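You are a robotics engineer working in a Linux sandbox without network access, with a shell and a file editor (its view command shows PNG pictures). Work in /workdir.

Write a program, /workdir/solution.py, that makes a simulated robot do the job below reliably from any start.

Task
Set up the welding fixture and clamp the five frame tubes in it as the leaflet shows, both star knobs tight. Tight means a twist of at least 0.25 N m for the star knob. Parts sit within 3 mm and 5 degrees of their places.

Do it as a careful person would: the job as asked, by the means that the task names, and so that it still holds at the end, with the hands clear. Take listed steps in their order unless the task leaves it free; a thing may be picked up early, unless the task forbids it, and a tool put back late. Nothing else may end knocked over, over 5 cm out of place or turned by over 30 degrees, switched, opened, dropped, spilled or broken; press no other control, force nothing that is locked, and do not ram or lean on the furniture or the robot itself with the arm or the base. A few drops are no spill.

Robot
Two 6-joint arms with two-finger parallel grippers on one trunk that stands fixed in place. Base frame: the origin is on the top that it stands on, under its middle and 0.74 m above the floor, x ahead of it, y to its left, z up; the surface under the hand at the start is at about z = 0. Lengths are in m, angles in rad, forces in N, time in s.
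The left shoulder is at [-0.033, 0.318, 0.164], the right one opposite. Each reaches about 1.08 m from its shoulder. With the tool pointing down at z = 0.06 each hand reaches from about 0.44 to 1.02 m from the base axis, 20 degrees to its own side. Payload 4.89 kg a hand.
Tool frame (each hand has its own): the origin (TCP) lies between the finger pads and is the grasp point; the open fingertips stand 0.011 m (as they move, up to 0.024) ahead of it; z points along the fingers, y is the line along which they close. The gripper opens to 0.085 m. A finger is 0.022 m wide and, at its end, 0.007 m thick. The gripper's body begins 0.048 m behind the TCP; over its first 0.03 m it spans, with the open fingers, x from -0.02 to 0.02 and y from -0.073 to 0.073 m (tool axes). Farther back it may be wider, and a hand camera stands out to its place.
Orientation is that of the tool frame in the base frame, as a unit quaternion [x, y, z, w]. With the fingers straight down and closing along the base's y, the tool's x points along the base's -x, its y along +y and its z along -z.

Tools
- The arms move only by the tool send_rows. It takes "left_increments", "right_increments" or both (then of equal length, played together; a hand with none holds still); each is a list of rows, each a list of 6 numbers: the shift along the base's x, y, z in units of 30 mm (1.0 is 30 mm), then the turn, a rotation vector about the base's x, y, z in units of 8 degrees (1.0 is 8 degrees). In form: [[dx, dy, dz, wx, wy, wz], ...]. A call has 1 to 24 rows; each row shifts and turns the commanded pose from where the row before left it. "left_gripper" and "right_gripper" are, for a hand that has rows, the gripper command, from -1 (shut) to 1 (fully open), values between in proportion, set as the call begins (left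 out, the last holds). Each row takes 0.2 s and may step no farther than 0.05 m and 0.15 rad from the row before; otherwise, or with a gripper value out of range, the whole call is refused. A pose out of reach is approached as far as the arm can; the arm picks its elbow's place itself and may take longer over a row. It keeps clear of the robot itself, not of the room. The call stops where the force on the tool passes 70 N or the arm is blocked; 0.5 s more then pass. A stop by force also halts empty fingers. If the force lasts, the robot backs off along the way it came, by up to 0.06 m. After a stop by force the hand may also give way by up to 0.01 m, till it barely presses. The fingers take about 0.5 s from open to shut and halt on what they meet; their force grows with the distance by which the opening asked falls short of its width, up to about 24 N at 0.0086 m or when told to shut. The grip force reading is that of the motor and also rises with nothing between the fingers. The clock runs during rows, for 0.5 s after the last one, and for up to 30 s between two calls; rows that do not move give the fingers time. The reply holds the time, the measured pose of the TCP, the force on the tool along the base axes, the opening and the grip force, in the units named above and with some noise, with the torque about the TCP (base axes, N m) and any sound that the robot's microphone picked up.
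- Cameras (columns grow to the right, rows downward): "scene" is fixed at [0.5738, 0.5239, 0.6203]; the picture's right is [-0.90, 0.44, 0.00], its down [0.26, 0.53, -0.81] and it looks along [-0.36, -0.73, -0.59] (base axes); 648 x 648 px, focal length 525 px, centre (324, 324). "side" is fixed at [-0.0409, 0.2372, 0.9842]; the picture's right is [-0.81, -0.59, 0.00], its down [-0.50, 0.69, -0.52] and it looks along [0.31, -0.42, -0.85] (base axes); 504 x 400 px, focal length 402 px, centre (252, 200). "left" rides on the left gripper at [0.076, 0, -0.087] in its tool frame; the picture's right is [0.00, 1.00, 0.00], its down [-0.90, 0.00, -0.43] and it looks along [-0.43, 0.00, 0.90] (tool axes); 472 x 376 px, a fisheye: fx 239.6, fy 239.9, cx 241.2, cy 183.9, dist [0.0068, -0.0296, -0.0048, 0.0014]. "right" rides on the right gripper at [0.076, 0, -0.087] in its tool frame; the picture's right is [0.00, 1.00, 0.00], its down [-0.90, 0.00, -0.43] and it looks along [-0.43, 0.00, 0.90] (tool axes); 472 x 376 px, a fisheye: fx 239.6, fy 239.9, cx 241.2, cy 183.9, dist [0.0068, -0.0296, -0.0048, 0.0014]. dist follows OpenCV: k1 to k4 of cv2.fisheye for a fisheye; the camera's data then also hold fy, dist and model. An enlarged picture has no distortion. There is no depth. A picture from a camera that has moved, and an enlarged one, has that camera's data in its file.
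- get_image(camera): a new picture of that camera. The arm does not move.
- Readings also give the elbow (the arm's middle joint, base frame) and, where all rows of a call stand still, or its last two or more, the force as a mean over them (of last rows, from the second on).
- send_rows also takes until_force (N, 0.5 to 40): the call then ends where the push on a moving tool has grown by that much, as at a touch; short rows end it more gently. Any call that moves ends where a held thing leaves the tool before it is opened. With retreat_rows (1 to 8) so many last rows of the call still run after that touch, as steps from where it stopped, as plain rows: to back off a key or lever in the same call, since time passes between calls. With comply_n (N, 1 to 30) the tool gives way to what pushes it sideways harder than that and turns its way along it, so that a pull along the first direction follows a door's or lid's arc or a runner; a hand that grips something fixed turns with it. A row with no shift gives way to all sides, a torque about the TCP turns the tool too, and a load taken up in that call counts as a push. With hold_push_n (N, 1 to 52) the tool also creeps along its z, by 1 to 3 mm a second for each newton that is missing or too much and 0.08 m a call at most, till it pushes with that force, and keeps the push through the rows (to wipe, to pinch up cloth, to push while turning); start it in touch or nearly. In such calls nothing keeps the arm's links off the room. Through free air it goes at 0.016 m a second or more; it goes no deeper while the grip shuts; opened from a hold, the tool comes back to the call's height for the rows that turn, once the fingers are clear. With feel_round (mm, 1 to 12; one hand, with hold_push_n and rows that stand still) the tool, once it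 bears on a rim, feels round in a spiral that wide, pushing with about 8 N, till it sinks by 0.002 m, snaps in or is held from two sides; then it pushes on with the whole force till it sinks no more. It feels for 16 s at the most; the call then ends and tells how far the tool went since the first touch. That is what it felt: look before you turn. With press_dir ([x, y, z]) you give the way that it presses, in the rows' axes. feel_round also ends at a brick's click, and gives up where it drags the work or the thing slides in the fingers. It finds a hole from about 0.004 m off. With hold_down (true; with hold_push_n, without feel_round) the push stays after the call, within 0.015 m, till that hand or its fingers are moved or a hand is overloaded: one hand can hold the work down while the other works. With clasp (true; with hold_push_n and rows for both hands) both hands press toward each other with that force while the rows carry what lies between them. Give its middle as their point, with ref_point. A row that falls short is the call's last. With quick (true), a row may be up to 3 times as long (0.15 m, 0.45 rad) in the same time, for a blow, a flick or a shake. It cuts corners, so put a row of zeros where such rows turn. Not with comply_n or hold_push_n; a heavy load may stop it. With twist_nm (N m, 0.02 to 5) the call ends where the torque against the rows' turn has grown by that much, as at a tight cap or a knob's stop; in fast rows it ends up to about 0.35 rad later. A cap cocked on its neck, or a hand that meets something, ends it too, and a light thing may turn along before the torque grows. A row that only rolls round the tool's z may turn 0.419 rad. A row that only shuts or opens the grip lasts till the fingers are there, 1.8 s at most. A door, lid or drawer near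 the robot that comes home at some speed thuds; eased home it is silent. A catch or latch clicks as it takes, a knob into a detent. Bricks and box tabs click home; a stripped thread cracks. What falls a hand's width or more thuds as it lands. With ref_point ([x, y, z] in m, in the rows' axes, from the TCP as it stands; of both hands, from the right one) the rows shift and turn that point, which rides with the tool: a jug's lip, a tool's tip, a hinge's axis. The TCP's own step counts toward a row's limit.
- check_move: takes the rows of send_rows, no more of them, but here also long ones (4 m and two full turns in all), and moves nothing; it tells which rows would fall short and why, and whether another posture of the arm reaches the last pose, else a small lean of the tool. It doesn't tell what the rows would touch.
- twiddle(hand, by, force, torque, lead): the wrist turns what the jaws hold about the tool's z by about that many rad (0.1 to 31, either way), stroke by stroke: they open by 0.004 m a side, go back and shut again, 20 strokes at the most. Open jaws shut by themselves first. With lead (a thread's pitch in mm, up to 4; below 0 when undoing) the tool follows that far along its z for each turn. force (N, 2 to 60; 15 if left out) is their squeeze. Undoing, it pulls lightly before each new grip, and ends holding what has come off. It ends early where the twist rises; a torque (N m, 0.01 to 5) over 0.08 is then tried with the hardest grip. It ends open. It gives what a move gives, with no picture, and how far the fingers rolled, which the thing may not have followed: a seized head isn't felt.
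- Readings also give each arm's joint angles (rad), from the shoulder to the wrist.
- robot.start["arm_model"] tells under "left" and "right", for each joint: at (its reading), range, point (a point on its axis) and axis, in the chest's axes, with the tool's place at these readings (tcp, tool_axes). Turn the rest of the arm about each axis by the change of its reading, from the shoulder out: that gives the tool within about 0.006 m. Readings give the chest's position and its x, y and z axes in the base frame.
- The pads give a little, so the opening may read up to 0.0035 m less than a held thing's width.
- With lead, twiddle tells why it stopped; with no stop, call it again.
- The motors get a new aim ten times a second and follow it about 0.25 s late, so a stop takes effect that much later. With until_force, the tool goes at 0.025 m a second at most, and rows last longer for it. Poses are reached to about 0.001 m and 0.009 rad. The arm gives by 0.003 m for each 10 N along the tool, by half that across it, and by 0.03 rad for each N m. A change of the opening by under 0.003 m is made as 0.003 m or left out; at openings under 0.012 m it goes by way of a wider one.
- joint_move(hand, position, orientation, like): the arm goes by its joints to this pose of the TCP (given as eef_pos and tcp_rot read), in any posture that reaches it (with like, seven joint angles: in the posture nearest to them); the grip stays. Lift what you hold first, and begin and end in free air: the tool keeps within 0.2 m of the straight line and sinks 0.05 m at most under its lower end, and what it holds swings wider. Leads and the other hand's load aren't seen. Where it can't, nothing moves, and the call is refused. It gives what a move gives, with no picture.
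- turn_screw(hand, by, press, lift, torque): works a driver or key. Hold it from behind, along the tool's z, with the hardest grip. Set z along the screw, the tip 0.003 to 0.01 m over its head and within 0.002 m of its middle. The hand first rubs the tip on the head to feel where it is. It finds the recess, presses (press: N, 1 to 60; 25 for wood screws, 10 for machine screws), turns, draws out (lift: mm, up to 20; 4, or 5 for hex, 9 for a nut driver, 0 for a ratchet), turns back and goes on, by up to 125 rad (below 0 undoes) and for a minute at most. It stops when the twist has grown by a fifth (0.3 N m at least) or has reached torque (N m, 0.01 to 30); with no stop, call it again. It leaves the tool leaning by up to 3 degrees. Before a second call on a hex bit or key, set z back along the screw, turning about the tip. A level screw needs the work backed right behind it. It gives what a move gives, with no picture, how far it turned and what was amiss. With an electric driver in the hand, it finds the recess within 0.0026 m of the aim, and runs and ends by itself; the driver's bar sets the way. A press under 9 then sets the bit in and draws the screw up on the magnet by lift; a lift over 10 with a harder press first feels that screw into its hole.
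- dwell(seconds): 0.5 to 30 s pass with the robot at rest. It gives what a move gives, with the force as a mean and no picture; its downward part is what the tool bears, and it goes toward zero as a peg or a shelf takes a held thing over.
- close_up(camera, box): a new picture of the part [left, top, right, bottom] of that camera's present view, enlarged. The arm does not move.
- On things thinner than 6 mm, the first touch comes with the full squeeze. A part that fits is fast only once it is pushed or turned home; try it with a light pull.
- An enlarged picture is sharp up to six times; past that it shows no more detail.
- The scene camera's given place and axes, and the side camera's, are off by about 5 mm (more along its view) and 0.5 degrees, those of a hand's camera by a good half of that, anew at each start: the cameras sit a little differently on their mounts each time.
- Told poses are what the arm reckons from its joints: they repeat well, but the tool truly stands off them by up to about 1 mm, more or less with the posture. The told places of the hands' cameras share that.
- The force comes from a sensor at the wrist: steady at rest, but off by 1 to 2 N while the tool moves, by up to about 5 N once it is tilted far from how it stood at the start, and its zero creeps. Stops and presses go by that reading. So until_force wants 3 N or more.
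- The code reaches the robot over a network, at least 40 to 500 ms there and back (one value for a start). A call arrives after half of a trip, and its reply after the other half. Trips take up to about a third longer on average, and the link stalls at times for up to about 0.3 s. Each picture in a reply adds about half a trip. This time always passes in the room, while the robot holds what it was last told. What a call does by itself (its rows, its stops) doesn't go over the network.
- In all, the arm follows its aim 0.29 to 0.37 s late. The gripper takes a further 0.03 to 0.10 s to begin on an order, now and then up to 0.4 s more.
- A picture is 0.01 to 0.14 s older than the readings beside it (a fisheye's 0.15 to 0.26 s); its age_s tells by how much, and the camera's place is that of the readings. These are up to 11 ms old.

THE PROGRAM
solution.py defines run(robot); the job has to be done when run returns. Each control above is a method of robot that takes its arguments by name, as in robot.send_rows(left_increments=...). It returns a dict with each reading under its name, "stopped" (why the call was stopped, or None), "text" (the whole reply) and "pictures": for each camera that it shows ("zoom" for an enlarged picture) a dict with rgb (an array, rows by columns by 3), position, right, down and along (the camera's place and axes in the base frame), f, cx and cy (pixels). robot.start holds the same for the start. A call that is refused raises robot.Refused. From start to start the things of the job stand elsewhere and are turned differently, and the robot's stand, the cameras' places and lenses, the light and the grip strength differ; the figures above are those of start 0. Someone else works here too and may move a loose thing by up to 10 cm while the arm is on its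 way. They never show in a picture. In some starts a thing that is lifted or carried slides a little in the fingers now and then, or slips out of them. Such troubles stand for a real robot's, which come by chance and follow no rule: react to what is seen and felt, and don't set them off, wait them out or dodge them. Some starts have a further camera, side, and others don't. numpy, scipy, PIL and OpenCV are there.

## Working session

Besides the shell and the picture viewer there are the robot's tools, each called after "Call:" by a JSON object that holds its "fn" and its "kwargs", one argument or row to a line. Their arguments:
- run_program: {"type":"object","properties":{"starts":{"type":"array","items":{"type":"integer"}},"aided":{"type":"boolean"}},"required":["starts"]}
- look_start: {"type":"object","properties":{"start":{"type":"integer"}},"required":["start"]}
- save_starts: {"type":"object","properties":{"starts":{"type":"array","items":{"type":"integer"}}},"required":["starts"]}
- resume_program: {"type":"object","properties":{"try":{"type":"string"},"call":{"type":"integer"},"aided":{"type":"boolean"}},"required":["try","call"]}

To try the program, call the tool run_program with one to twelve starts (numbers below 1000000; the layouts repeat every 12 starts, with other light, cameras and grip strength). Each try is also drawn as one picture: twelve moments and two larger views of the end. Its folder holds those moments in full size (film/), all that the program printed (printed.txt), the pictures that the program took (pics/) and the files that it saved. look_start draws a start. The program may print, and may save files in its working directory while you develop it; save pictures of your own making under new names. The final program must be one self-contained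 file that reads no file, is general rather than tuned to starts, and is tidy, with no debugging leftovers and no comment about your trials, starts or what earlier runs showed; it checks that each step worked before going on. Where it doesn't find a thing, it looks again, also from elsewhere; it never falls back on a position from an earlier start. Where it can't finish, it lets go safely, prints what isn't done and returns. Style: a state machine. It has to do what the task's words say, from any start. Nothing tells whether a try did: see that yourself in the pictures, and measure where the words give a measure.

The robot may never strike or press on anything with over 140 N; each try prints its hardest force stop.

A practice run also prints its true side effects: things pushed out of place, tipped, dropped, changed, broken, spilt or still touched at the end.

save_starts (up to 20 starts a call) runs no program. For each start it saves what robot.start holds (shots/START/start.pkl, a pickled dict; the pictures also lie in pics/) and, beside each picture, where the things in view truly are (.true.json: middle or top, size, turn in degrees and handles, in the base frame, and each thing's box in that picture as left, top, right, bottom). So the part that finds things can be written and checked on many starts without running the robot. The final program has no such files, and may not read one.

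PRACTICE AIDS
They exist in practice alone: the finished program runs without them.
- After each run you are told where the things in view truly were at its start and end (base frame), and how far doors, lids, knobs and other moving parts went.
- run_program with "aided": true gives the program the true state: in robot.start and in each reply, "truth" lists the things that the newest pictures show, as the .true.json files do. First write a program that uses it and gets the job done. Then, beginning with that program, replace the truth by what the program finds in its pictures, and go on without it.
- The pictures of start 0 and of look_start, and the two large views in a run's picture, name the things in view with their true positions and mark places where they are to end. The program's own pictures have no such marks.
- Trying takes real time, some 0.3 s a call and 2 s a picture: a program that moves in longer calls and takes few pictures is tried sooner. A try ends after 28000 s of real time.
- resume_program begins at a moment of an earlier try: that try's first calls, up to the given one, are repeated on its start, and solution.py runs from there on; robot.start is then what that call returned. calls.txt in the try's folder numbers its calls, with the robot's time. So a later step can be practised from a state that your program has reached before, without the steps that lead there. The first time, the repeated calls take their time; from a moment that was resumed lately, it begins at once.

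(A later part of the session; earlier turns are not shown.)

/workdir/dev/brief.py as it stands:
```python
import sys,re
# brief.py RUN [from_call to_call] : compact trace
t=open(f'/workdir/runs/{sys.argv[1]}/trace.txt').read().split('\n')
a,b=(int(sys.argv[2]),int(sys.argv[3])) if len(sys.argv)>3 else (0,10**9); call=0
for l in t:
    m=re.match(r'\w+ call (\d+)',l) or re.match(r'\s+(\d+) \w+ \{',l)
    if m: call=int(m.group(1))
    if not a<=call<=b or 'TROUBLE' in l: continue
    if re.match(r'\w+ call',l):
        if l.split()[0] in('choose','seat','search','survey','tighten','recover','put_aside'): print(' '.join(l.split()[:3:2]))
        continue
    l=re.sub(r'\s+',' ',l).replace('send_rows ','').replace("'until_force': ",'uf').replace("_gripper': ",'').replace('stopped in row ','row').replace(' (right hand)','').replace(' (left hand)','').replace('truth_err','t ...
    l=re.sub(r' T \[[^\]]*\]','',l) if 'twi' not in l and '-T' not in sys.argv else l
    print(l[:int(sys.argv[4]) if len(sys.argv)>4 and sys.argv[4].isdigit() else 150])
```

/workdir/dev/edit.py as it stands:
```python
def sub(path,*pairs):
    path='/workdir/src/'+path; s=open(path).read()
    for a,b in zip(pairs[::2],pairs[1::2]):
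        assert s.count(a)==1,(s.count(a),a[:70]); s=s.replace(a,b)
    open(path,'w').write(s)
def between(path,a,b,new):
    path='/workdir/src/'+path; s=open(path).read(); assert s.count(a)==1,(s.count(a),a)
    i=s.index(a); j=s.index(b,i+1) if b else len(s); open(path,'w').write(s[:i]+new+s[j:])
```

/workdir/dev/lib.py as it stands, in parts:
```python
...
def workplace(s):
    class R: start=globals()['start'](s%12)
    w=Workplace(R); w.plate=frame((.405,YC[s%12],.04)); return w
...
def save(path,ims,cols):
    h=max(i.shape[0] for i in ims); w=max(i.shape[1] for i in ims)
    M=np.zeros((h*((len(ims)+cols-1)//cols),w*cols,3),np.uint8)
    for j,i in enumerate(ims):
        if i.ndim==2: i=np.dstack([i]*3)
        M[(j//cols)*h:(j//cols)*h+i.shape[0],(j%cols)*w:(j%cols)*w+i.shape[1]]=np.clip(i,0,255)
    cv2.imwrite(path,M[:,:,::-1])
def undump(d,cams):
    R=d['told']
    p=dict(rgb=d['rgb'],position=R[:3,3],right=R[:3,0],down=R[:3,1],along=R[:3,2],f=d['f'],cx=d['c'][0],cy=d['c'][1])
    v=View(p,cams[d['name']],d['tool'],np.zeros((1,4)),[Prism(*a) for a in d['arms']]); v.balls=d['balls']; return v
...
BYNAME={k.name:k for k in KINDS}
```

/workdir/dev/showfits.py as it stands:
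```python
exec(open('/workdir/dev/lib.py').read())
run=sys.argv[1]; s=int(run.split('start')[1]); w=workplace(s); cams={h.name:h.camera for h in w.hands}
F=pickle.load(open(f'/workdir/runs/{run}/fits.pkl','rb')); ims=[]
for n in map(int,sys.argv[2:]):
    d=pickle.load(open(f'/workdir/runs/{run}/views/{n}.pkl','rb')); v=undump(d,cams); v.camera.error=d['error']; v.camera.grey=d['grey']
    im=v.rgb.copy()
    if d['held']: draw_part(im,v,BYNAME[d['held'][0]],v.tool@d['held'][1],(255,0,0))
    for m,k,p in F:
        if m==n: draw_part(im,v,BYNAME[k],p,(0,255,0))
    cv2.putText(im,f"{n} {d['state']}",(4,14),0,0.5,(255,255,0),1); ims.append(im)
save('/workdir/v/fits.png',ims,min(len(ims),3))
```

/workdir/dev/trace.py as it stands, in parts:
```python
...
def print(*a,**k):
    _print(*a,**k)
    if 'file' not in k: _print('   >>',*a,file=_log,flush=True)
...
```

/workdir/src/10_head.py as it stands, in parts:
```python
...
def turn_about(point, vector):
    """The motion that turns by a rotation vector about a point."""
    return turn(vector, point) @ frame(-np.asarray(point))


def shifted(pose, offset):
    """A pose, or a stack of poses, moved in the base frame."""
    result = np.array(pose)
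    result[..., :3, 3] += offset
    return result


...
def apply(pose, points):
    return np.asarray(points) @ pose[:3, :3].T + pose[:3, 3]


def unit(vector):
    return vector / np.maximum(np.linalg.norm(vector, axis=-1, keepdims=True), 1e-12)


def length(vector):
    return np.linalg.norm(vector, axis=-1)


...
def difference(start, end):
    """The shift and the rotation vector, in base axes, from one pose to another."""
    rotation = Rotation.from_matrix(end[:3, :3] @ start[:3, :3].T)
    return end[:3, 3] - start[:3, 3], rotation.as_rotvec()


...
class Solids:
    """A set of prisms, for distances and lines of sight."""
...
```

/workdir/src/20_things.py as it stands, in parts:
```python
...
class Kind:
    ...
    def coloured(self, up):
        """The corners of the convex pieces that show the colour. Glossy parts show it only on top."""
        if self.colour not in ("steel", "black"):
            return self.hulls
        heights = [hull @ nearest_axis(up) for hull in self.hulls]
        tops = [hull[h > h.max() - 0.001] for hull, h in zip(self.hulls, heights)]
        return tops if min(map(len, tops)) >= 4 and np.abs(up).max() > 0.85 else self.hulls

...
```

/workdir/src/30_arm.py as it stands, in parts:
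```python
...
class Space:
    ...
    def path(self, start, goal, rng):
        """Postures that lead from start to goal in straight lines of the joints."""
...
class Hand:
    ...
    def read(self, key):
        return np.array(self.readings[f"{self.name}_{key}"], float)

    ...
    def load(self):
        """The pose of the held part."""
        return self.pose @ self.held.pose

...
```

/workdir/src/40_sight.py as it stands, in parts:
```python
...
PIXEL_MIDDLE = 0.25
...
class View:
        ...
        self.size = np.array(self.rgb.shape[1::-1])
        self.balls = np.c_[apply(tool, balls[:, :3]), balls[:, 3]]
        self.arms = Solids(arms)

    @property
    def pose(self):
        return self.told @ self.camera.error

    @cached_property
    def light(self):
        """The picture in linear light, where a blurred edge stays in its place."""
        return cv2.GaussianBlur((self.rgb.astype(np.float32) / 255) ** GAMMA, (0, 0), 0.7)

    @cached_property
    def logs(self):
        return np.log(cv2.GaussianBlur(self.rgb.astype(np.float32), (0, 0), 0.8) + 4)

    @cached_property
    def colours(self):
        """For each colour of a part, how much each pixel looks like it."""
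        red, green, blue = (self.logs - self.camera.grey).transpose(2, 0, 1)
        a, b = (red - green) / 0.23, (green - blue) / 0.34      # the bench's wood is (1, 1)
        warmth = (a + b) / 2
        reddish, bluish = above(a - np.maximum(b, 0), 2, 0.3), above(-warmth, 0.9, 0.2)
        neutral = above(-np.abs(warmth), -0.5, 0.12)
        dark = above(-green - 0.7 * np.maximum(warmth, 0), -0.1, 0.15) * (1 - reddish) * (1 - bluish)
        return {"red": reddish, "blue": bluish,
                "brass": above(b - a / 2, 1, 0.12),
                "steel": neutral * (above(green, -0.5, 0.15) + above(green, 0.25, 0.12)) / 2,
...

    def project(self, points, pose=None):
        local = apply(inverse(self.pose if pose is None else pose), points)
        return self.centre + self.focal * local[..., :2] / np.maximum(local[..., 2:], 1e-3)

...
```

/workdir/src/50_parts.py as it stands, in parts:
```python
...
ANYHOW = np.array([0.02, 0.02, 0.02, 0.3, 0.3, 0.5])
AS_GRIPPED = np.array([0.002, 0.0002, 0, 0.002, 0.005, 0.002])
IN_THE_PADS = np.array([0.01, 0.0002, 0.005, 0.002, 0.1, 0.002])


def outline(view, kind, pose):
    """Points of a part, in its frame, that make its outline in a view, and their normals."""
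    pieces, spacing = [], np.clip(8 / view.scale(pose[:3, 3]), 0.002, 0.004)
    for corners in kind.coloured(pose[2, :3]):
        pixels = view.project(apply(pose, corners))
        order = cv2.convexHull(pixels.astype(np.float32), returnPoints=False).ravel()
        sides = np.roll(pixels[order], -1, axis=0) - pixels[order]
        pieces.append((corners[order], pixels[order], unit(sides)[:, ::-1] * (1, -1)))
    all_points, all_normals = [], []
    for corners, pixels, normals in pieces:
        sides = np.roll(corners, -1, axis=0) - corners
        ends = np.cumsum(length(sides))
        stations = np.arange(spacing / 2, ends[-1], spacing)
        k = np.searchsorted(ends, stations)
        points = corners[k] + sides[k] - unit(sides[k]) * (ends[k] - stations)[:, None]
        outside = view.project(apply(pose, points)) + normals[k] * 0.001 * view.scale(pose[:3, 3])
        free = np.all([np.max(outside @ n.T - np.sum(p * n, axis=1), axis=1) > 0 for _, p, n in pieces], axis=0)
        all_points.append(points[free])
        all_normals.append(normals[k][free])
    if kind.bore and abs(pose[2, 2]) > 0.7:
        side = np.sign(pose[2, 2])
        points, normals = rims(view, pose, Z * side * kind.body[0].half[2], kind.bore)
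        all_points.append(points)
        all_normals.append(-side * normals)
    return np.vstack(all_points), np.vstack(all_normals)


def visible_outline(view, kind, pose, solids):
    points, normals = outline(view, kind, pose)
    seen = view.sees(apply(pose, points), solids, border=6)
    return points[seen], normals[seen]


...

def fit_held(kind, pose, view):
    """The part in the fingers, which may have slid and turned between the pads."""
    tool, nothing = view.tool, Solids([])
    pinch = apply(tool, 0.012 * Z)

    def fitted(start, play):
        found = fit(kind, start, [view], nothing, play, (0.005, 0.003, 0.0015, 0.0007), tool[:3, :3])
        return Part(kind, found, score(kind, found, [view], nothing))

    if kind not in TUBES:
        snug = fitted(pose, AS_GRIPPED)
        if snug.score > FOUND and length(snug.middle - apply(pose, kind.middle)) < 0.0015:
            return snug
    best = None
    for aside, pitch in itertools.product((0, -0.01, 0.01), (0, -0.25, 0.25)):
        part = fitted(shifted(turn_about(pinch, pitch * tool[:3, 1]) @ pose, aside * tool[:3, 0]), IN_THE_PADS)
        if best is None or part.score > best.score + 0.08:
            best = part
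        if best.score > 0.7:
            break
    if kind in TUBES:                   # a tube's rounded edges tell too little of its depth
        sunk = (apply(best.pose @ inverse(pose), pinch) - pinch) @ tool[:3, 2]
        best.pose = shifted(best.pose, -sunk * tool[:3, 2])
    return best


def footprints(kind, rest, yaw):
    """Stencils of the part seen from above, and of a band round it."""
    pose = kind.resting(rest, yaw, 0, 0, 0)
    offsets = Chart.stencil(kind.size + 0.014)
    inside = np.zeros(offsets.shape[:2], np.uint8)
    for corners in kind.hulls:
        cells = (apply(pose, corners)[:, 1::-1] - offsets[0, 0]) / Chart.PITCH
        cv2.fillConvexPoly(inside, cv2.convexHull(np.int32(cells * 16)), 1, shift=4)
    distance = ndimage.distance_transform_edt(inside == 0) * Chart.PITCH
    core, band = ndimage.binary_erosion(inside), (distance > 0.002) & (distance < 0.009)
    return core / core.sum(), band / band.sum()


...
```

```bash
cd /workdir; grep -n "held v5[23]\|held v7[01]\|>>" runs/014_start15/trace.txt | cut -c1-100; grep -n "^choose" runs/014_start15/trace.txt | awk '{printf "%s ", $3}'; echo; python dev/brief.py 014_start15 246 285 140;  python dev/showfits.py 014_start15 49 53 55 62 71 75
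```

```text
171:   held v53 score 0.44 shift [-1.1  0.1  0. ] turn [ 0.  -2.6 -0. ] truth_err [-0.2 -0.2 11.3] t
178:   >> seat: the long tube stopped 10 mm above its place
187:   >> seat: the long tube met something 14 mm too early
203:   >> seat: the long tube stopped 10 mm above its place
270:   held v71 score 0.41 shift [-0.4  0.1 -0. ] turn [ 0.  -1.7 -0. ] truth_err [-0.4 -0.4  4.5] t
327:   >> grasp: the fingers shut to 0 mm on the short tube
461:   >> grasp: the stop pin is not in the fingers
567:   >> seat: the tube's end did not find its stop
777:   >> seat: the knob's thread did not catch
791:   >> seat: the knob's thread did not catch
808:   >> seat: the knob's thread did not catch
881:   >> seat: the knob's thread did not catch
895:   >> seat: the knob's thread did not catch
908:   >> seat: the star knob met something 3 mm too early
912:   >> Not done: step 9, star knob 1 of 2; step 9, star knob 2 of 2
913:   >> real 2751s troubles 12
106 128 132 157 160 181 185 210 213 239 242 332 336 361 364 388 391 406 414 439 442 468 471 492 495 516 519 548 572 575 600 662 665 688 691 712 715 740 743 769 772 803 829 893 920 
 251 {right-.08} [0.3082 0.1885 0.273] F [-1.2 -1.8 -0.4] w .0396 
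 approach v52 long tube score 0.71 at [0.2258 0.1301 .0125] te [-0.2 0.1 -0.5] tilt 0
 256 {uf6} [0.226 0.1296 .0574] F [-0.2 -0.4 0.3] w .0396 
 257 {uf5} [0.226 0.1303 .0292] F [0. -0.5 -0.2] w .0396 
 258 {right-1.0} [0.2259 0.1304 .0293] F [-0.6 -0.8 1.] w .0248 
 259 {uf25} [0.2261 0.1297 .0945] F [-0.1 -0.6 -3.8] w .0248 
 held v53 score 0.44 shift [-1.1 0.1 0.] turn [0. -2.6 -0.] te [-0.2 -0.2 11.3] tilt 0 -> te [-0.3 0.9 11.3] tilt 0
seat 263
 264 {uf10} [0.3327 -.0337 0.1051] F [0.1 -0.2 -4.1] w .0248 
 265 {uf8} [0.3324 -.0335 .0924] F [0.4 -1.1 -0.8] w .0248 
 266 {uf4} [0.3321 -.0413 .0917] F [-0.6 0.2 -3.7] w .0248 row10: TOUCH
 267 {uf10} [0.332 -.0399 .0816] F [-0.1 1.2 -2.8] w .0248 
 268 {uf10} [0.3319 -.0399 .0812] F [0.2 0.2 -2.7] w .0248 row4: TOUCH
 >> seat: the long tube stopped 10 mm above its place
recover 268
 270 {uf25} [0.3317 -.0398 0.1116] F [-0.4 -0.2 -4.6] w .0248 
 held v54 score 0.48 shift [-0.7 0.3 0.] turn [0. 0.5 0.] te [-0.7 0.2 12.2] tilt 2 -> te [-1. 0.9 12.2] tilt 2
seat 274
 275 {uf10} [0.3311 -.0411 0.1059] F [0.2 1.8 -3.1] w .0248 row4: TOUCH
 >> seat: the long tube met something 14 mm too early
recover 275
 held v55 score 0.49 shift [-1.6 0.1 -0.] turn [0. -1.5 0.] te [-0.9 0.5 12.1] tilt 5 -> te [-1. 2.2 12.1] tilt 5
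 held v56 score 0.47 shift [-2. -0. -0.1] turn [-0. -1.3 0.1] te [-0.3 2.8 11.9] tilt 2 -> te [-0.3 4.8 11.8] tilt 2
seat 283
 284 {uf10} [0.3321 -.0377 0.1054] F [0. -1.1 -4.1] w .0248 
 285 {uf8} [0.3321 -.0376 .0926] F [0.5 -0.4 -2.1] w .0248 
```

View /workdir/v/fits.png

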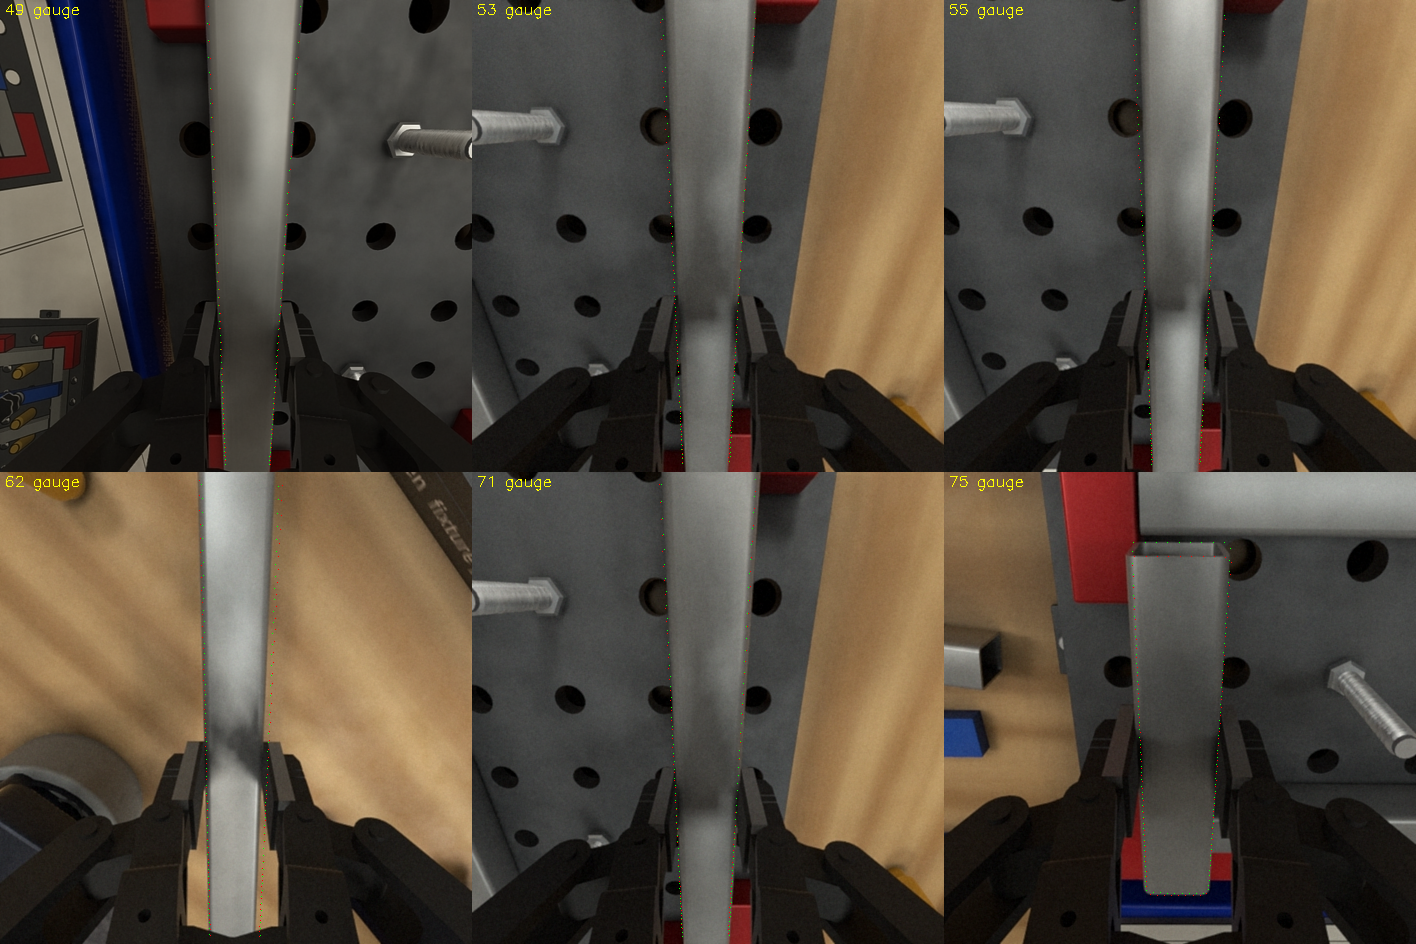

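```bash
cd /workdir; grep -h "held v" runs/014_start17/trace.txt | sed 's/truth_err//g; s/  */ /g; s/held//; s/score//' | cut -c1-120 | head -32; grep -n ">>" runs/014_start17/trace.txt | cut -c1-60 | head -3;  python dev/brief.py 014_start15 783 812 250
```

```text
  v32  0.81 shift [-0.2 -0.4 -0. ] turn [-0. 0.1 -0. ] [-1.1 0.7 -2. ] tilt 0 -> [-1.3 1. -2. ] tilt 0
  v36  0.87 shift [-0.8 0.2 0. ] turn [0. 0.1 0. ] [-0.1 0.5 -2.1] tilt 1 -> [ 0.1 -0.3 -2.1] tilt 1
  v40  0.82 shift [-0.1 -0.1 -0. ] turn [ 0. 0.2 -0.1] [ 0.5 -1.7 -1.7] tilt 2 -> [ 0.3 -1.8 -1.7] tilt 2
  v75  0.53 shift [2.1 0.1 1.4] turn [-0. 6.6 -0. ] [-0.8 1. -0.9] tilt 90 -> [-2.5 2.9 -1.3] tilt 90
  v76  0.54 shift [0.1 0.2 0. ] turn [-0. 0. -0.] [-2.4 2.7 -2. ] tilt 97 -> [-2.4 2.9 -1.9] tilt 97
  v79  0.77 shift [0.2 0.1 0. ] turn [ 0.1 -0.1 -0. ] [-0.4 -1.1 -0.2] tilt 1 -> [-0.2 -1. -0.4] tilt 1
  v83  0.49 shift [-0.3 -0.3 -0. ] turn [-0. 2.2 0. ] [0.1 0.4 2.1] tilt 0 -> [0.4 0.7 2.1] tilt 0
  v87  0.63 shift [-0.1 0. -0.1] turn [0. 0.1 0. ] [ 0.4 -1.8 -0.1] tilt 0 -> [ 0.4 -1.8 0. ] tilt 0
  v91  0.35 shift [ 3.1 0. -0. ] turn [ 0. 1.4 -0. ] [ 0.5 -0.1 -0.1] tilt 1 -> [-2.6 -0.1 -0.1] tilt 1
  v95  0.46 shift [2.6 0.2 0. ] turn [ 0. 1. -0.] [ 0.1 -0.4 0.1] tilt 0 -> [-2.5 -0.2 0.1] tilt 0
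  v99  1.00 shift [ 0.9 0. -0. ] turn [-0. -0.1 -0. ] [-0.1 0.1 0.4] tilt 1 -> [-0.5 -0.6 0.4] tilt 1
  v103  0.93 shift [-0.8 -0.2 5.9] turn [-0. -1.3 -0. ] [ 0. -0. 4.6] tilt 0 -> [ 0.7 0.4 -1.3] tilt 0
  v104  0.99 shift [ 0.4 -0.2 -0. ] turn [-0. 0. -0.] [ 1.1 1.3 -1.2] tilt 1 -> [ 0.9 0.8 -1.2] tilt 1
  v108  0.89 shift [0.6 0.1 0. ] turn [ 0. -0.1 0. ] [-0.7 -0.7 -0.2] tilt 0 -> [-0.6 -0. -0.2] tilt 0
  v112  0.80 shift [-0.5 -0.4 1.5] turn [-0. -2.6 -0. ] [-0.1 -1.6 -0. ] tilt 1 -> [ 0.3 -1.7 -1.6] tilt 1
  v116  0.30 shift [-7. -0.1 0.7] turn [-0. -1.4 0. ] [ 4.7 0.3 20.7] tilt 33 -> [-1. 0.4 16.5] tilt 33
  v117  0.31 shift [-4.4 -0. 0.4] turn [-0. -1.2 0. ] [-1.9 0. 16.6] tilt 32 -> [-5.4 0. 14. ] tilt 32
  v118  0.33 shift [-8.5 0. 4.2] turn [ -0. -17.2 0. ] [ 3.4 -3.5 14.4] tilt 31 -> [ 6.9 -7. 6.4] tilt 31
  v119  0.44 shift [-0.9 -0.1 0.5] turn [ 0. -3.7 -0. ] [-7.7 8.2 2.3] tilt 14 -> [-7.8 8.4 1.3] tilt 14
  v120  0.44 shift [ 2. -0.1 0.4] turn [ 0. -2.9 -0. ] [-8.1 8.2 1. ] tilt 13 -> [-6.9 7.2 2.3] tilt 13
  v121  0.66 shift [ 7.9 -0.2 1.1] turn [-0. -8. -0.] [-7.4 7.2 2. ] tilt 14 -> [-3.1 3.2 7.3] tilt 14
  v122  0.71 shift [ 0.5 0.1 -0.6] turn [-0. 1.9 0. ] [-2.7 3.2 8.2] tilt 14 -> [-2.8 3.2 9. ] tilt 14
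38:   >> verify: the right arm did not get where it was sent
112:   >> carry: the left arm did not get where it was sent 
133:   >> grasp: the fingers shut to 0 mm on the corner bloc
 788 {uf6} [0.145 -0.2789 .0614] F [-0.8 -0.3 0.5] w .0665 
 789 {uf5} [0.1438 -0.2777 .033] F [-0.3 -0.3 0.5] w .0665 
 790 {left-1.0} [0.1438 -0.2778 .0334] F [-0.5 -0.2 0.8] w .042 
 791 {uf25} [0.1441 -0.2784 0.1135] F [-0.3 -0.2 -0.5] w .042 
 held v141 score 0.35 shift [5.1 -0. -5.2] turn [0. -8.2 -0.] -> 
put_aside 795
 plan left star knob [.004 -0. .01] -> [-0.23 -.04 -.04] cost 1.2 tilt 0/8
 held v142 score 0.51 shift [0.2 -0. -0.] turn [0. 0. -0.] -> 
seat 798
 799 {uf10} [0.1812 -.0777 .0959] F [-0.4 -0.2 -0.2] w .042 
 800 {uf8} [0.1811 -.0777 .0494] F [-0.2 -0.3 -0.1] w .0415 
 801 {uf3.5} [0.181 -.0778 .0344] F [-0.7 -0.4 1.2] w .0415 row13: TOUCH
 802 {left0.51} [0.181 -.0778 .0343] F [-0.7 -0.4 0.6] w .0643 
 803 {uf15} [0.1813 -.0786 .0993] F [-0.8 -0.2 -0.3] w .0643 
choose 803
 plan left star knob [0.175 -.08 .022] -> step 9, star knob 2 of 2 cost 0.4 tilt 0/0
 inspect v143 star knob score 0.71 at [0.1776 -.0786 .022] 
 plan left star knob [0.178 -.079 .022] -> step 9, star knob 2 of 2 cost 0.4 tilt 0/0
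 807 {left0.55} [0.2295 -.0294 0.1451] F [-0.8 -0.5 0.] w .0643 
 approach v144 star knob score 0.89 at [0.1785 -.0794 .022] 
 812 {uf6} [0.1787 -.0793 .0647] F [-1. 0.1 0.7] w .0643 
```

```bash
cd /workdir; python dev/brief.py 014_start15 813 838 330; python dev/showfits.py 014_start15 141 145 146 150 111 112
```

```text
 813 {uf5} [0.1787 -.079 .0366] F [-0.7 0.3 0.6] w .0643 
 814 {left-1.0} [0.1786 -.079 .0368] F [-0.6 0. 0.9] w .0415 
 815 {uf25} [0.1784 -.0796 0.1021] F [-0.5 -0.1 -0.5] w .0415 
 held v145 score 0.52 shift [2. -0. 2.3] turn [-0. -13.3 -0.] -> 
put_aside 818
 plan left star knob [.002 -0. .017] -> [-0.23 .05 -.04] cost 1.6 tilt 0/13
 held v146 score 0.44 shift [2.4 -0. 1.4] turn [0. 6.5 -0.] -> 
 held v147 score 0.45 shift [0.3 0. -0.] turn [-0. 0. -0.] -> 
seat 824
 825 {uf10} [0.1816 .0137 0.1052] F [-0.6 -0.3 -0.4] w .0415 
 826 {uf8} [0.1815 .0139 .0599] F [-0.5 -0.2 -0.1] w .0415 
 827 {uf3.5} [0.1816 .0137 .0428] F [-0.8 -0.1 0.5] w .0415 row13: TOUCH
 828 {left0.49} [0.1816 .0137 .0427] F [-1.1 0. 0.6] w .0636 
 829 {uf15} [0.1812 .0144 0.1077] F [-0.9 -0.2 0.1] w .0636 
choose 829
 plan left star knob [0.175 .01 .022] -> step 9, star knob 2 of 2 cost 0.4 tilt 0/0
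 inspect v148 star knob score 0.92 at [0.1778 .0109 .022] 
 plan left star knob [0.178 .011 .022] -> step 9, star knob 2 of 2 cost 0.4 tilt 0/0
 833 {left0.55} [0.2491 .0077 0.1448] F [-1.2 -0.8 0.4] w .0668 
 approach v149 star knob score 0.88 at [0.177 .0102 .022] 
 838 {uf6} [0.1771 .0103 .0649] F [-0.7 -0.4 0.6] w .0668 
```

View /workdir/v/fits.png

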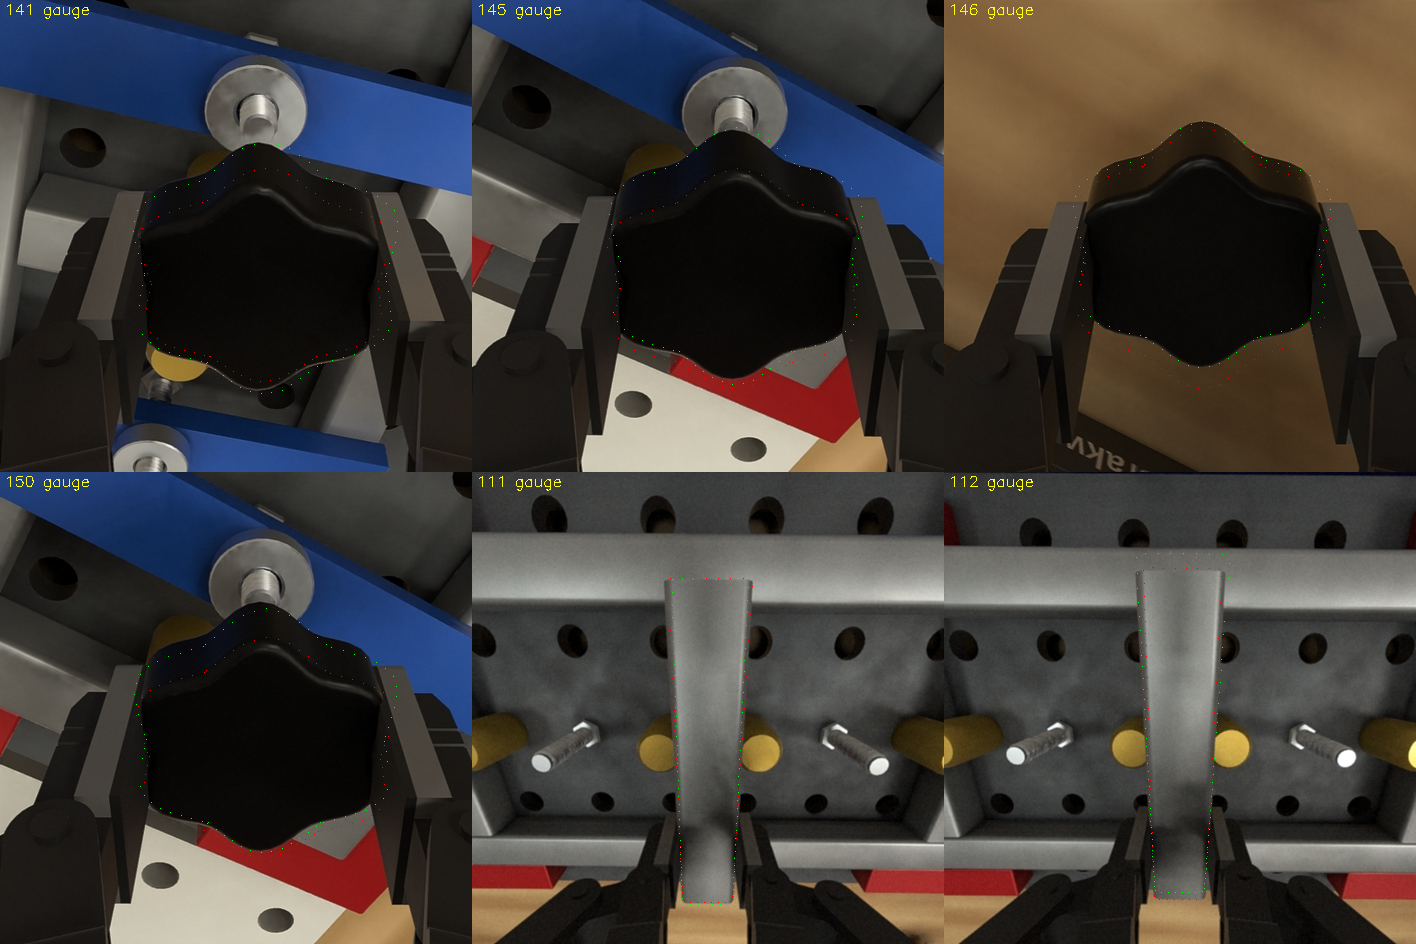

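```bash
cd /workdir; python dev/brief.py 014_start15 840 872 420 -T | cut -c1-420
```

```text
 840 {left-1.0} [0.177 .0105 .037] F [-0.9 0.2 0.9] T [-.07 -.09 .08] w .0415 
 841 {uf25} [0.1764 .0107 0.1023] F [-0.8 -0.2 -0.8] T [-.04 -0.1 .05] w .0415 
 held v150 score 0.55 shift [4.4 -0. -1.5] turn [0. -4.9 0.] -> 
 held v151 score 0.45 shift [0.7 -0.1 -0.] turn [0. -0. -0.] -> 
seat 847
 848 {uf10} [0.4024 .0408 0.1542] F [-0.8 0.3 -0.2] T [-.08 -.08 .03] w .0415 
 849 {uf8} [0.4025 .0406 0.1309] F [-0.5 -0.1 0.] T [-.04 -.01 .06] w .0415 
 850 {uf4} [0.4023 .0405 0.1292] F [-0.9 -0.2 0.6] T [-.04 -.05 .06] w .0415 row4: TOUCH
 851 {hold_push_n: 5, press_dir: [0, 0, -1]} [0.4104 .0315 0.1283] F [-1.5 -0.8 2.9] T [-.09 -.04 .05] w .0415 
 852 {hold_push_n: 5, press_dir: [0, 0, -1]} [0.3988 .0378 0.1274] F [-1.8 0.3 7.1] T [-.08 -.04 .06] w .0415 
 853 {uf4} [0.3989 .0381 0.1297] F [-0.6 -0.3 0.2] T [-.02 -.04 .05] w .0415 
 >> seat: the knobs thread did not catch
recover 853
 856 {uf25} [0.3989 .0381 0.1394] F [-0.5 0.1 -0.6] T [-.06 -.03 .04] w .0415 
 held v152 score 0.32 shift [-0.2 -0.1 -1.2] turn [0. -3. -0.] -> 
seat 860
 861 {uf10} [0.4024 .0405 0.152] F [-0.7 0.1 -0.3] T [-.06 -.07 .05] w .0415 
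 862 {uf8} [0.4025 .0412 0.1286] F [-0.5 0. 0.2] T [-.05 -.02 .06] w .0415 
 863 {uf4} [0.4025 .0411 0.1286] F [-0.5 -0.1 1.1] T [-.05 -.03 .06] w .0415 row4: TOUCH
 864 {hold_push_n: 5, press_dir: [0, 0, -1]} [0.4118 .0313 0.1282] F [0.4 0.7 5.6] T [-.03 -0.21 .03] w .0415 
 865 {hold_push_n: 5, press_dir: [0, 0, -1]} [0.3979 .0371 0.1284] F [-1. -0.3 4.] T [.04 .04 .04] w .0415 
 866 {uf4} [0.3988 .0373 0.131] F [-0.6 -0.2 -0.4] T [-.02 -.02 .05] w .0415 
 >> seat: the knobs thread did not catch
recover 866
 869 {uf25} [0.3987 .0372 0.1407] F [-0.7 0. -0.3] T [-.05 -.05 .03] w .0415 
 held v153 score 0.36 shift [2.2 -0. -1.4] turn [0. 1.4 -0.] -> 
```

```bash
cd /workdir; cat > /tmp/e2.py <<'E'
import sys; sys.path.insert(0,'/workdir/dev')
from edit import *
between('50_parts.py','def fit_held(','def footprints(','''def fit_held(kind, pose, view):
    """Where a part now sits that had this pose in the fingers. It may have slid down and turned.

    The silhouette is tried on the picture's edges for every such move, and a move has to
    earn its place by a clearly better match. Returns the pose and the match.
    """
    tool = view.tool
    pinch, aside, down = apply(tool, 0.012 * Z), tool[:3, 0], -unit(Z - tool[2, 1] * tool[:3, 1])
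    falls, drifts = (grid.ravel() for grid in np.meshgrid(np.arange(-2, 24) / 1000, np.arange(-6, 7) / 1000))
    shifts = falls[:, None] * down + drifts[:, None] * aside
    lever = np.cross(apply(pose, kind.middle) - pinch, down) @ tool[:3, 1]
    best = -np.inf, None, 0
    for pitch in np.radians(np.arange(-50, 51, 2)):
        turned = turn_about(pinch, pitch * tool[:3, 1]) @ pose
        points, normals = visible_outline(view, kind, turned, Solids([]), whole=True)
        if len(points) < 12:
            continue
        match = view.sharpness(apply(turned, points) + shifts[:, None], normals).mean(1)
        doubt = 3 * np.abs(falls) + 20 * np.abs(drifts) + abs(pitch) * (0.15 if pitch * lever > 0.008 * abs(pitch) else 0.5)
        doubt += 0.06 * ((np.hypot(falls, drifts) > 0.0015) | (abs(pitch) > 0.01))
        k = np.argmax(match - doubt)
        if match[k] - doubt[k] > best[0]:
            best = match[k] - doubt[k], shifted(turned, shifts[k]), match[k]
    return best[1:]


''')
sub('50_parts.py','def outline(view, kind, pose):','def outline(view, kind, pose, whole):','for corners in kind.coloured(pose[2, :3]):\n        pixels','for corners in kind.hulls if whole else kind.coloured(pose[2, :3]):\n        pixels',
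'''def visible_outline(view, kind, pose, solids):
    points, normals = outline(view, kind, pose)''','''def visible_outline(view, kind, pose, solids, whole=False):
    points, normals = outline(view, kind, pose, whole)''',
'''AS_GRIPPED = np.array([0.002, 0.0002, 0, 0.002, 0.005, 0.002])
IN_THE_PADS = np.array([0.01, 0.0002, 0.005, 0.002, 0.1, 0.002])
''','')
sub('40_sight.py','''    def project(self, points, pose=None):''','''    @cached_property
    def slopes(self):
        """How fast the colour changes to the right and downward."""
        soft = np.log(cv2.GaussianBlur(self.rgb.astype(np.float32), (0, 0), 1.4) + 12)
        return np.stack(np.gradient(soft, axis=(1, 0)), axis=2)

    def sharpness(self, points, normals):
        """How clearly, from 0 to 1, an edge runs across each normal at the points."""
        columns, rows = np.moveaxis(np.clip(np.rint(self.project(points) - PIXEL_MIDDLE), 0, self.size - 1).astype(int), -1, 0)
        change = length(np.sum(self.slopes[rows, columns] * normals[..., None].astype(np.float32), axis=-2))
        return change / (change + 0.04)

    def project(self, points, pose=None):''')
E
python /tmp/e2.py; cat > dev/t_held.py <<'E'
exec(open('/workdir/dev/lib.py').read()); import re
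show=[a for a in sys.argv[1:] if ':' in a]; ims=[]
for run in [a for a in sys.argv[1:] if ':' not in a]:
    s=int(run.split('start')[1]); w=workplace(s); cams={h.name:h.camera for h in w.hands}; last=-9; T={}
    for l in open(f'/workdir/runs/{run}/trace.txt'):
        m=re.match(r'\s+held v(\d+).*?(?:truth_err (\[.*?\]) tilt (\d+))?\s*(->.*)?$',l)
        if m: T[int(m.group(1))]=re.sub(r'\s+',' ',(m.group(2) or '')+' t'+(m.group(3) or ''))
    for n in T:
        d=pickle.load(open(f'/workdir/runs/{run}/views/{n}.pkl','rb')); v=undump(d,cams); v.camera.error=d['error']; v.camera.grey=d['grey']
        first=n!=last+1; last=n
        if first: held=d['held']
        elif f'{s}:{n}' not in show: continue
        kind=BYNAME[held[0]]; pose=v.tool@held[1]; t=time.time(); p,m=fit_held(kind,pose,v); A=v.tool[:3,:3]
        sh=(apply(p,kind.middle)-apply(pose,kind.middle))@A*1000; r=np.degrees(difference(pose,p)[1]@A)[1]
        if first and (length(sh)>0.1 or abs(r)>0.1 or m<0.5 or '-a' in sys.argv) or not first: print(f'{s}:{n} {kind.name[-9:]} m {m:.2f} x {sh[0]:.1f} z {sh[2]:.1f} p {r:.0f} |',T[n] if first else '',f'{time.time()-t:.1f}s')
        if f'{s}:{n}' in show:
            im=v.rgb.copy()
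            for q,c in((pose,(255,0,0)),(p,(0,255,0))):
                for u in v.project(apply(q,visible_outline(v,kind,q,Solids([]),True)[0])): cv2.circle(im,(int(u[0]),int(u[1])),1,c,-1)
            cv2.putText(im,f"{s}:{n}",(4,14),0,0.5,(255,255,0),1); ims.append(im)
if ims: save('/workdir/v/fits.png',ims,min(3,len(ims)))
E
python dev/t_held.py 013_start3 014_start13 014_start15 014_start17
```

```text
3:32 ner block m 0.70 x -1.0 z -0.0 p 0 | [ 1.1 0.6 -2.1] t1 0.4s
3:36 ner block m 0.80 x -1.0 z 1.0 p 0 | [-0.9 -0.1 -2. ] t0 0.4s
3:40 ner block m 0.77 x -1.0 z 1.0 p 0 | [ 1.9 0.1 -2.1] t1 0.4s
3:48 long tube m 0.74 x -0.0 z 1.0 p 0 | [ 0.3 -1.6 1.3] t0 0.4s
3:59 long tube m 0.75 x -0.0 z -1.0 p 0 | [-0.2 -1. 3.5] t0 0.4s
13:31 ner block m 0.66 x -1.0 z 1.0 p 0 | [ 0.9 0.1 -3. ] t1 0.4s
13:35 ner block m 0.64 x -1.0 z 1.0 p 0 | [ 0.1 -0.1 -1.4] t1 0.4s
13:43 ner block m 0.78 x -1.0 z -0.0 p 0 | [-0.1 1.5 -2.5] t1 0.4s
13:47 long tube m 0.81 x 0.0 z 1.0 p 0 | [-0.6 1.4 -0.2] t0 0.3s
13:51 long tube m 0.61 x -0.3 z 1.0 p 0 | [0.2 0.3 0.4] t1 0.3s
13:59 hort tube m 0.78 x -1.0 z -0.0 p 0 | [-1.3 0.6 0.5] t1 0.3s
13:63 stop pin m 0.60 x -0.0 z 1.0 p 0 | [-0.1 0.2 -0.1] t0 0.2s
13:67 stop pin m 0.61 x -1.0 z 1.0 p 0 | [-0.6 0.4 -0.3] t0 0.2s
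13:71 stop pin m 0.42 x -0.0 z 1.0 p 0 | [0.1 0.3 0.6] t90 0.3s
13:74 stop pin m 0.68 x -1.5 z 3.5 p 0 | [ 0.4 -0. 1. ] t2 0.2s
13:78 stop pin m 0.56 x -1.3 z 4.6 p -4 | [0.1 0.3 0.1] t90 0.3s
13:81 stop pin m 0.58 x -1.0 z 0.0 p 0 | [-0.8 0.7 -0. ] t1 0.2s
13:85 hort tube m 0.58 x -0.7 z 1.0 p 0 | [-0.2 -0.5 0.1] t0 0.4s
15:32 ner block m 0.75 x 0.0 z 1.0 p 0 | [ 0.5 0.3 -1.2] t0 0.4s
15:36 ner block m 0.81 x -3.0 z 1.0 p 0 | [ 0.3 -0.3 -1. ] t1 0.4s
15:41 ner block m 0.78 x -1.0 z 0.0 p 0 | [-0.8 0.4 -2. ] t1 0.4s
15:45 ner block m 0.73 x -1.0 z 1.0 p 0 | [-0.5 0.4 -3. ] t1 0.5s
15:49 long tube m 0.78 x -0.0 z 1.0 p 0 | [0. 0.1 0.3] t0 0.4s
15:53 long tube m 0.74 x -0.1 z 17.0 p 0 | [-0.2 -0.2 11.3] t0 0.4s
15:82 hort tube m 0.73 x -1.0 z 1.0 p 0 | [-0.7 0. 1.3] t0 0.3s
15:90 stop pin m 0.66 x 0.0 z 1.0 p 0 | [-0.4 -0.3 -0.2] t0 0.3s
15:103 stop pin m 0.58 x 1.0 z 1.0 p 0 | [ 0.1 -0.1 0.1] t0 0.3s
15:108 hort tube m 0.68 x -0.7 z 0.7 p 0 | [-0.6 -0.8 0.6] t0 0.3s
15:133 ck washer m 0.55 x -1.0 z 1.0 p 0 | [-0. 0.8 -0.2] t0 0.3s
15:141 star knob m 0.61 x -1.0 z -1.0 p 0 |  t 0.4s
15:145 star knob m 0.76 x -5.0 z 7.0 p 0 |  t 0.4s
15:150 star knob m 0.65 x -1.1 z -2.0 p -2 |  t 0.3s
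15:158 star knob m 0.77 x -6.0 z 8.0 p 0 |  t 0.3s
15:163 star knob m 0.72 x -6.0 z 10.0 p 0 |  t 0.3s
17:36 ner block m 0.81 x -1.0 z 1.0 p 0 | [-0.1 0.5 -2.1] t1 0.5s
17:40 ner block m 0.75 x 0.0 z 1.0 p 0 | [ 0.5 -1.7 -1.7] t2 0.4s
17:75 ner block m 0.67 x -0.4 z 5.2 p 6 | [-0.8 1. -0.9] t90 0.4s
17:87 long tube m 0.79 x 0.0 z 1.0 p 0 | [ 0.4 -1.8 -0.1] t0 0.4s
17:99 stop pin m 0.69 x -0.0 z 1.0 p 0 | [-0.1 0.1 0.4] t1 0.3s
17:103 stop pin m 0.64 x -0.0 z 5.0 p 0 | [ 0. -0. 4.6] t0 0.3s
17:108 stop pin m 0.62 x 0.0 z 1.0 p 0 | [-0.7 -0.7 -0.2] t0 0.3s
17:112 stop pin m 0.52 x -0.3 z 1.0 p 0 | [-0.1 -1.6 -0. ] t1 0.3s
17:116 hort tube m 0.80 x -18.8 z 20.5 p -28 | [ 4.7 0.3 20.7] t33 0.3s
```

```bash
cd /workdir; python dev/t_held.py 014_start13 014_start15 014_start17 13:74 13:78 15:36 15:145 17:75 17:116 >/dev/null
```

```text
(no output)
```

View /workdir/v/fits.png

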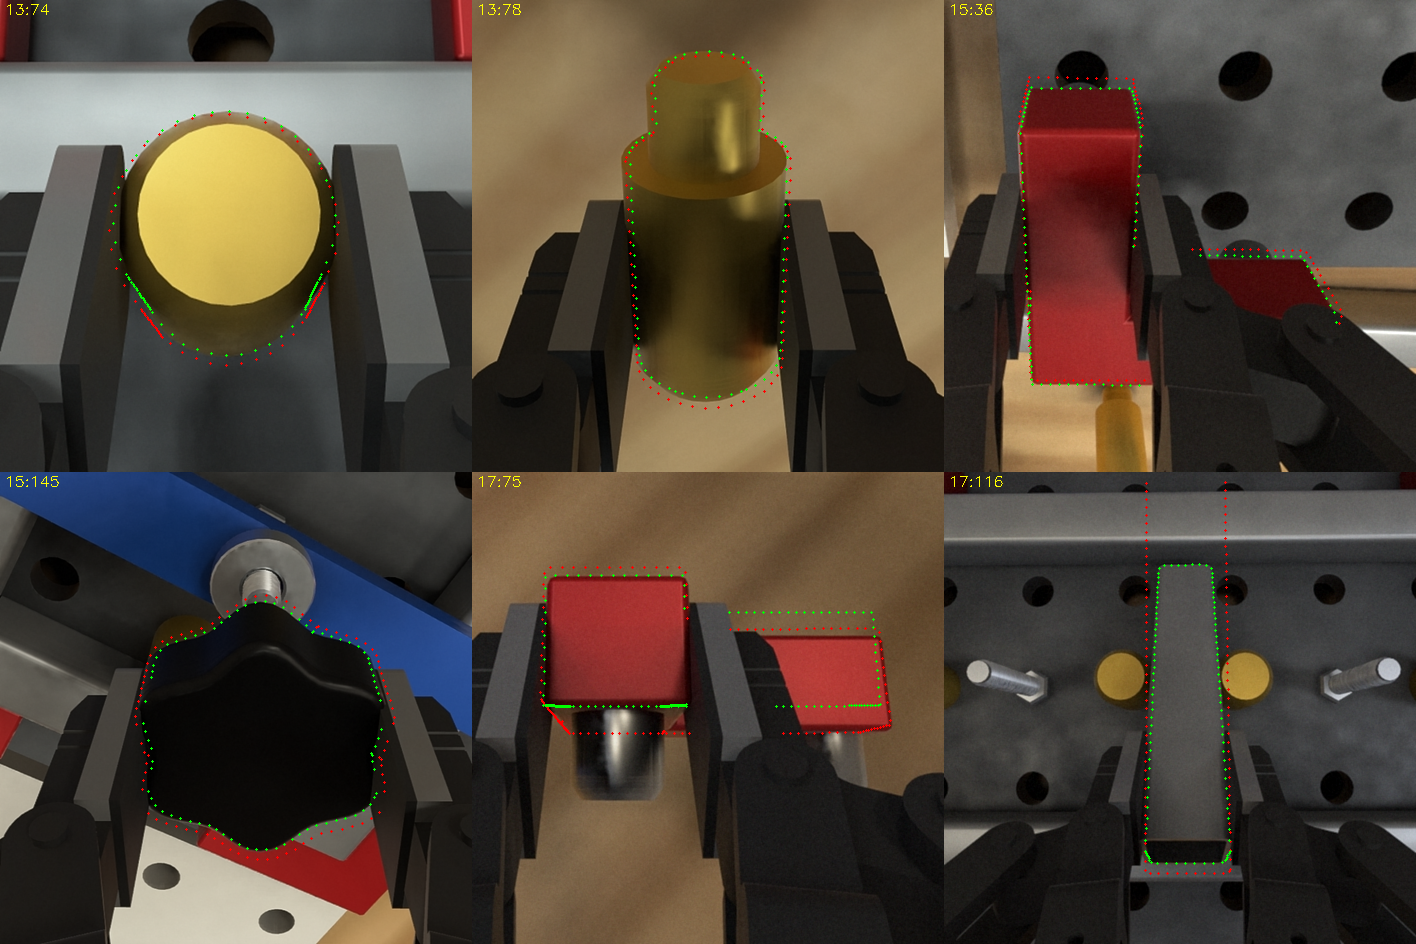

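```bash
cd /workdir; python dev/brief.py 014_start17 128 140 120 | grep -v "uf\|inspect"; python dev/brief.py 014_start17 195 330 120 | grep -v "uf\|{\|score 0\.[012]\|score -" | awk '!s[$0]++' | head -40; python dev/showfits.py 014_start17 44 45 46 47 48 49
```

```text
recover 128
choose 130
 verify v33 corner block score 0.95 at [0.3313 .0102 .0507] te [1.3 0.2 -0.3] tilt 0
choose 133
 plan right corner block [0.481 0.245 .029] -> step 2, corner block 2 of 4 cost 0.4 tilt 0/0
 plan right corner block [0.482 0.246 .029] -> step 2, corner block 2 of 4 cost 0.4 tilt 0/0
 137 {right.08} [0.4309 0.2788 0.1835] F [-1.1 0.6 0.4] w .0462 
 approach v35 corner block score 0.63 at [0.482 0.2457 .0271] te [-0.1 0.7 -1.9] tilt 0
 >> carry: the left arm did not get where it was sent (row6: the held thing left the tool; the commanded pose is now the
recover 201
search 204
 known [(tube, 0.74), (tube, 0.7), (tube, 0.74), (tube, 0.74), (tube, 0.71), ( pin, 0.96), ( pin, 0.93), ( pin, 0.83), (
choose 213
 plan left corner block [0.563 0.224 .037] -> step 2, corner block 1 of 4 cost 7.3 tilt 45/45
 inspect v47 corner block score 0.39 at [0.5648 0.2241 .037] 
 plan left corner block [0.565 0.224 .037] -> step 2, corner block 1 of 4 cost 7.3 tilt 45/45
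 approach v48 corner block score 0.33 at [0.5646 0.226 .0396] 
 >> grasp: the fingers shut to 0 mm on the corner block
recover 224
choose 228
 plan right corner block [0.565 0.224 .037] -> step 2, corner block 1 of 4 cost 7.7 tilt 45/45
 inspect v49 corner block score 0.30 at [0.5617 0.2247 .037] te [21.3 15.9 9.] tilt 163
 inspect v49 corner block score .09 at [0.5736 0.1765 .0256] 
 plan right corner block [0.562 0.225 .037] -> step 2, corner block 1 of 4 cost 7.4 tilt 45/45
 approach v50 corner block score .07 at [0.5623 0.2233 .0378] te [22. 14.3 9.7] tilt 163
 inspect v51 corner block score 0.31 at [0.5602 0.2263 .037] te [19.9 17.4 9.] tilt 163
 plan right corner block [0.56 0.226 .037] -> step 2, corner block 1 of 4 cost 7.4 tilt 45/45
 approach v52 corner block score .02 at [0.5618 0.2238 .0375] te [21.6 14.8 9.5] tilt 163
 >> approach: the corner block does not show where it should be
recover 248
choose 250
 plan left corner block [0.56 0.226 .037] -> step 2, corner block 1 of 4 cost 8.1 tilt 45/45
 plan left corner block [0.561 0.225 .037] -> step 2, corner block 1 of 4 cost 7.8 tilt 45/45
 approach v54 corner block score .04 at [0.5621 0.2223 .0366] te [21.9 13.3 8.6] tilt 163
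 approach v56 corner block score .03 at [0.5622 0.2229 .0364] te [21.9 13.9 8.3] tilt 163
recover 269
choose 271
 plan right corner block [0.561 0.225 .037] -> [-0.29 0.44 -.04] cost 7.1 tilt 30/49
 inspect v57 corner block score 0.31 at [0.5613 0.2247 .037] te [21. 15.6 9.] tilt 163
 plan right corner block [0.561 0.225 .037] -> [-0.29 0.44 -.04] cost 6.8 tilt 30/49
 inspect v59 corner block score .09 at [0.5689 0.1742 .0256] 
 plan right corner block [0.56 0.227 .037] -> [-0.29 0.44 -.04] cost 6.8 tilt 30/49
 approach v60 corner block score .08 at [0.5611 0.2252 .0389] te [20.8 16.3 10.9] tilt 163
recover 290
choose 292
 plan right corner block [0.56 0.227 .037] -> [-0.29 0.44 -.04] cost 8.5 tilt 45/35
 plan right corner block [0.56 0.227 .037] -> [-0.29 0.44 -.04] cost 8.6 tilt 45/35
 approach v62 corner block score .01 at [0.562 0.2241 .0373] te [21.7 15.1 9.3] tilt 163
```

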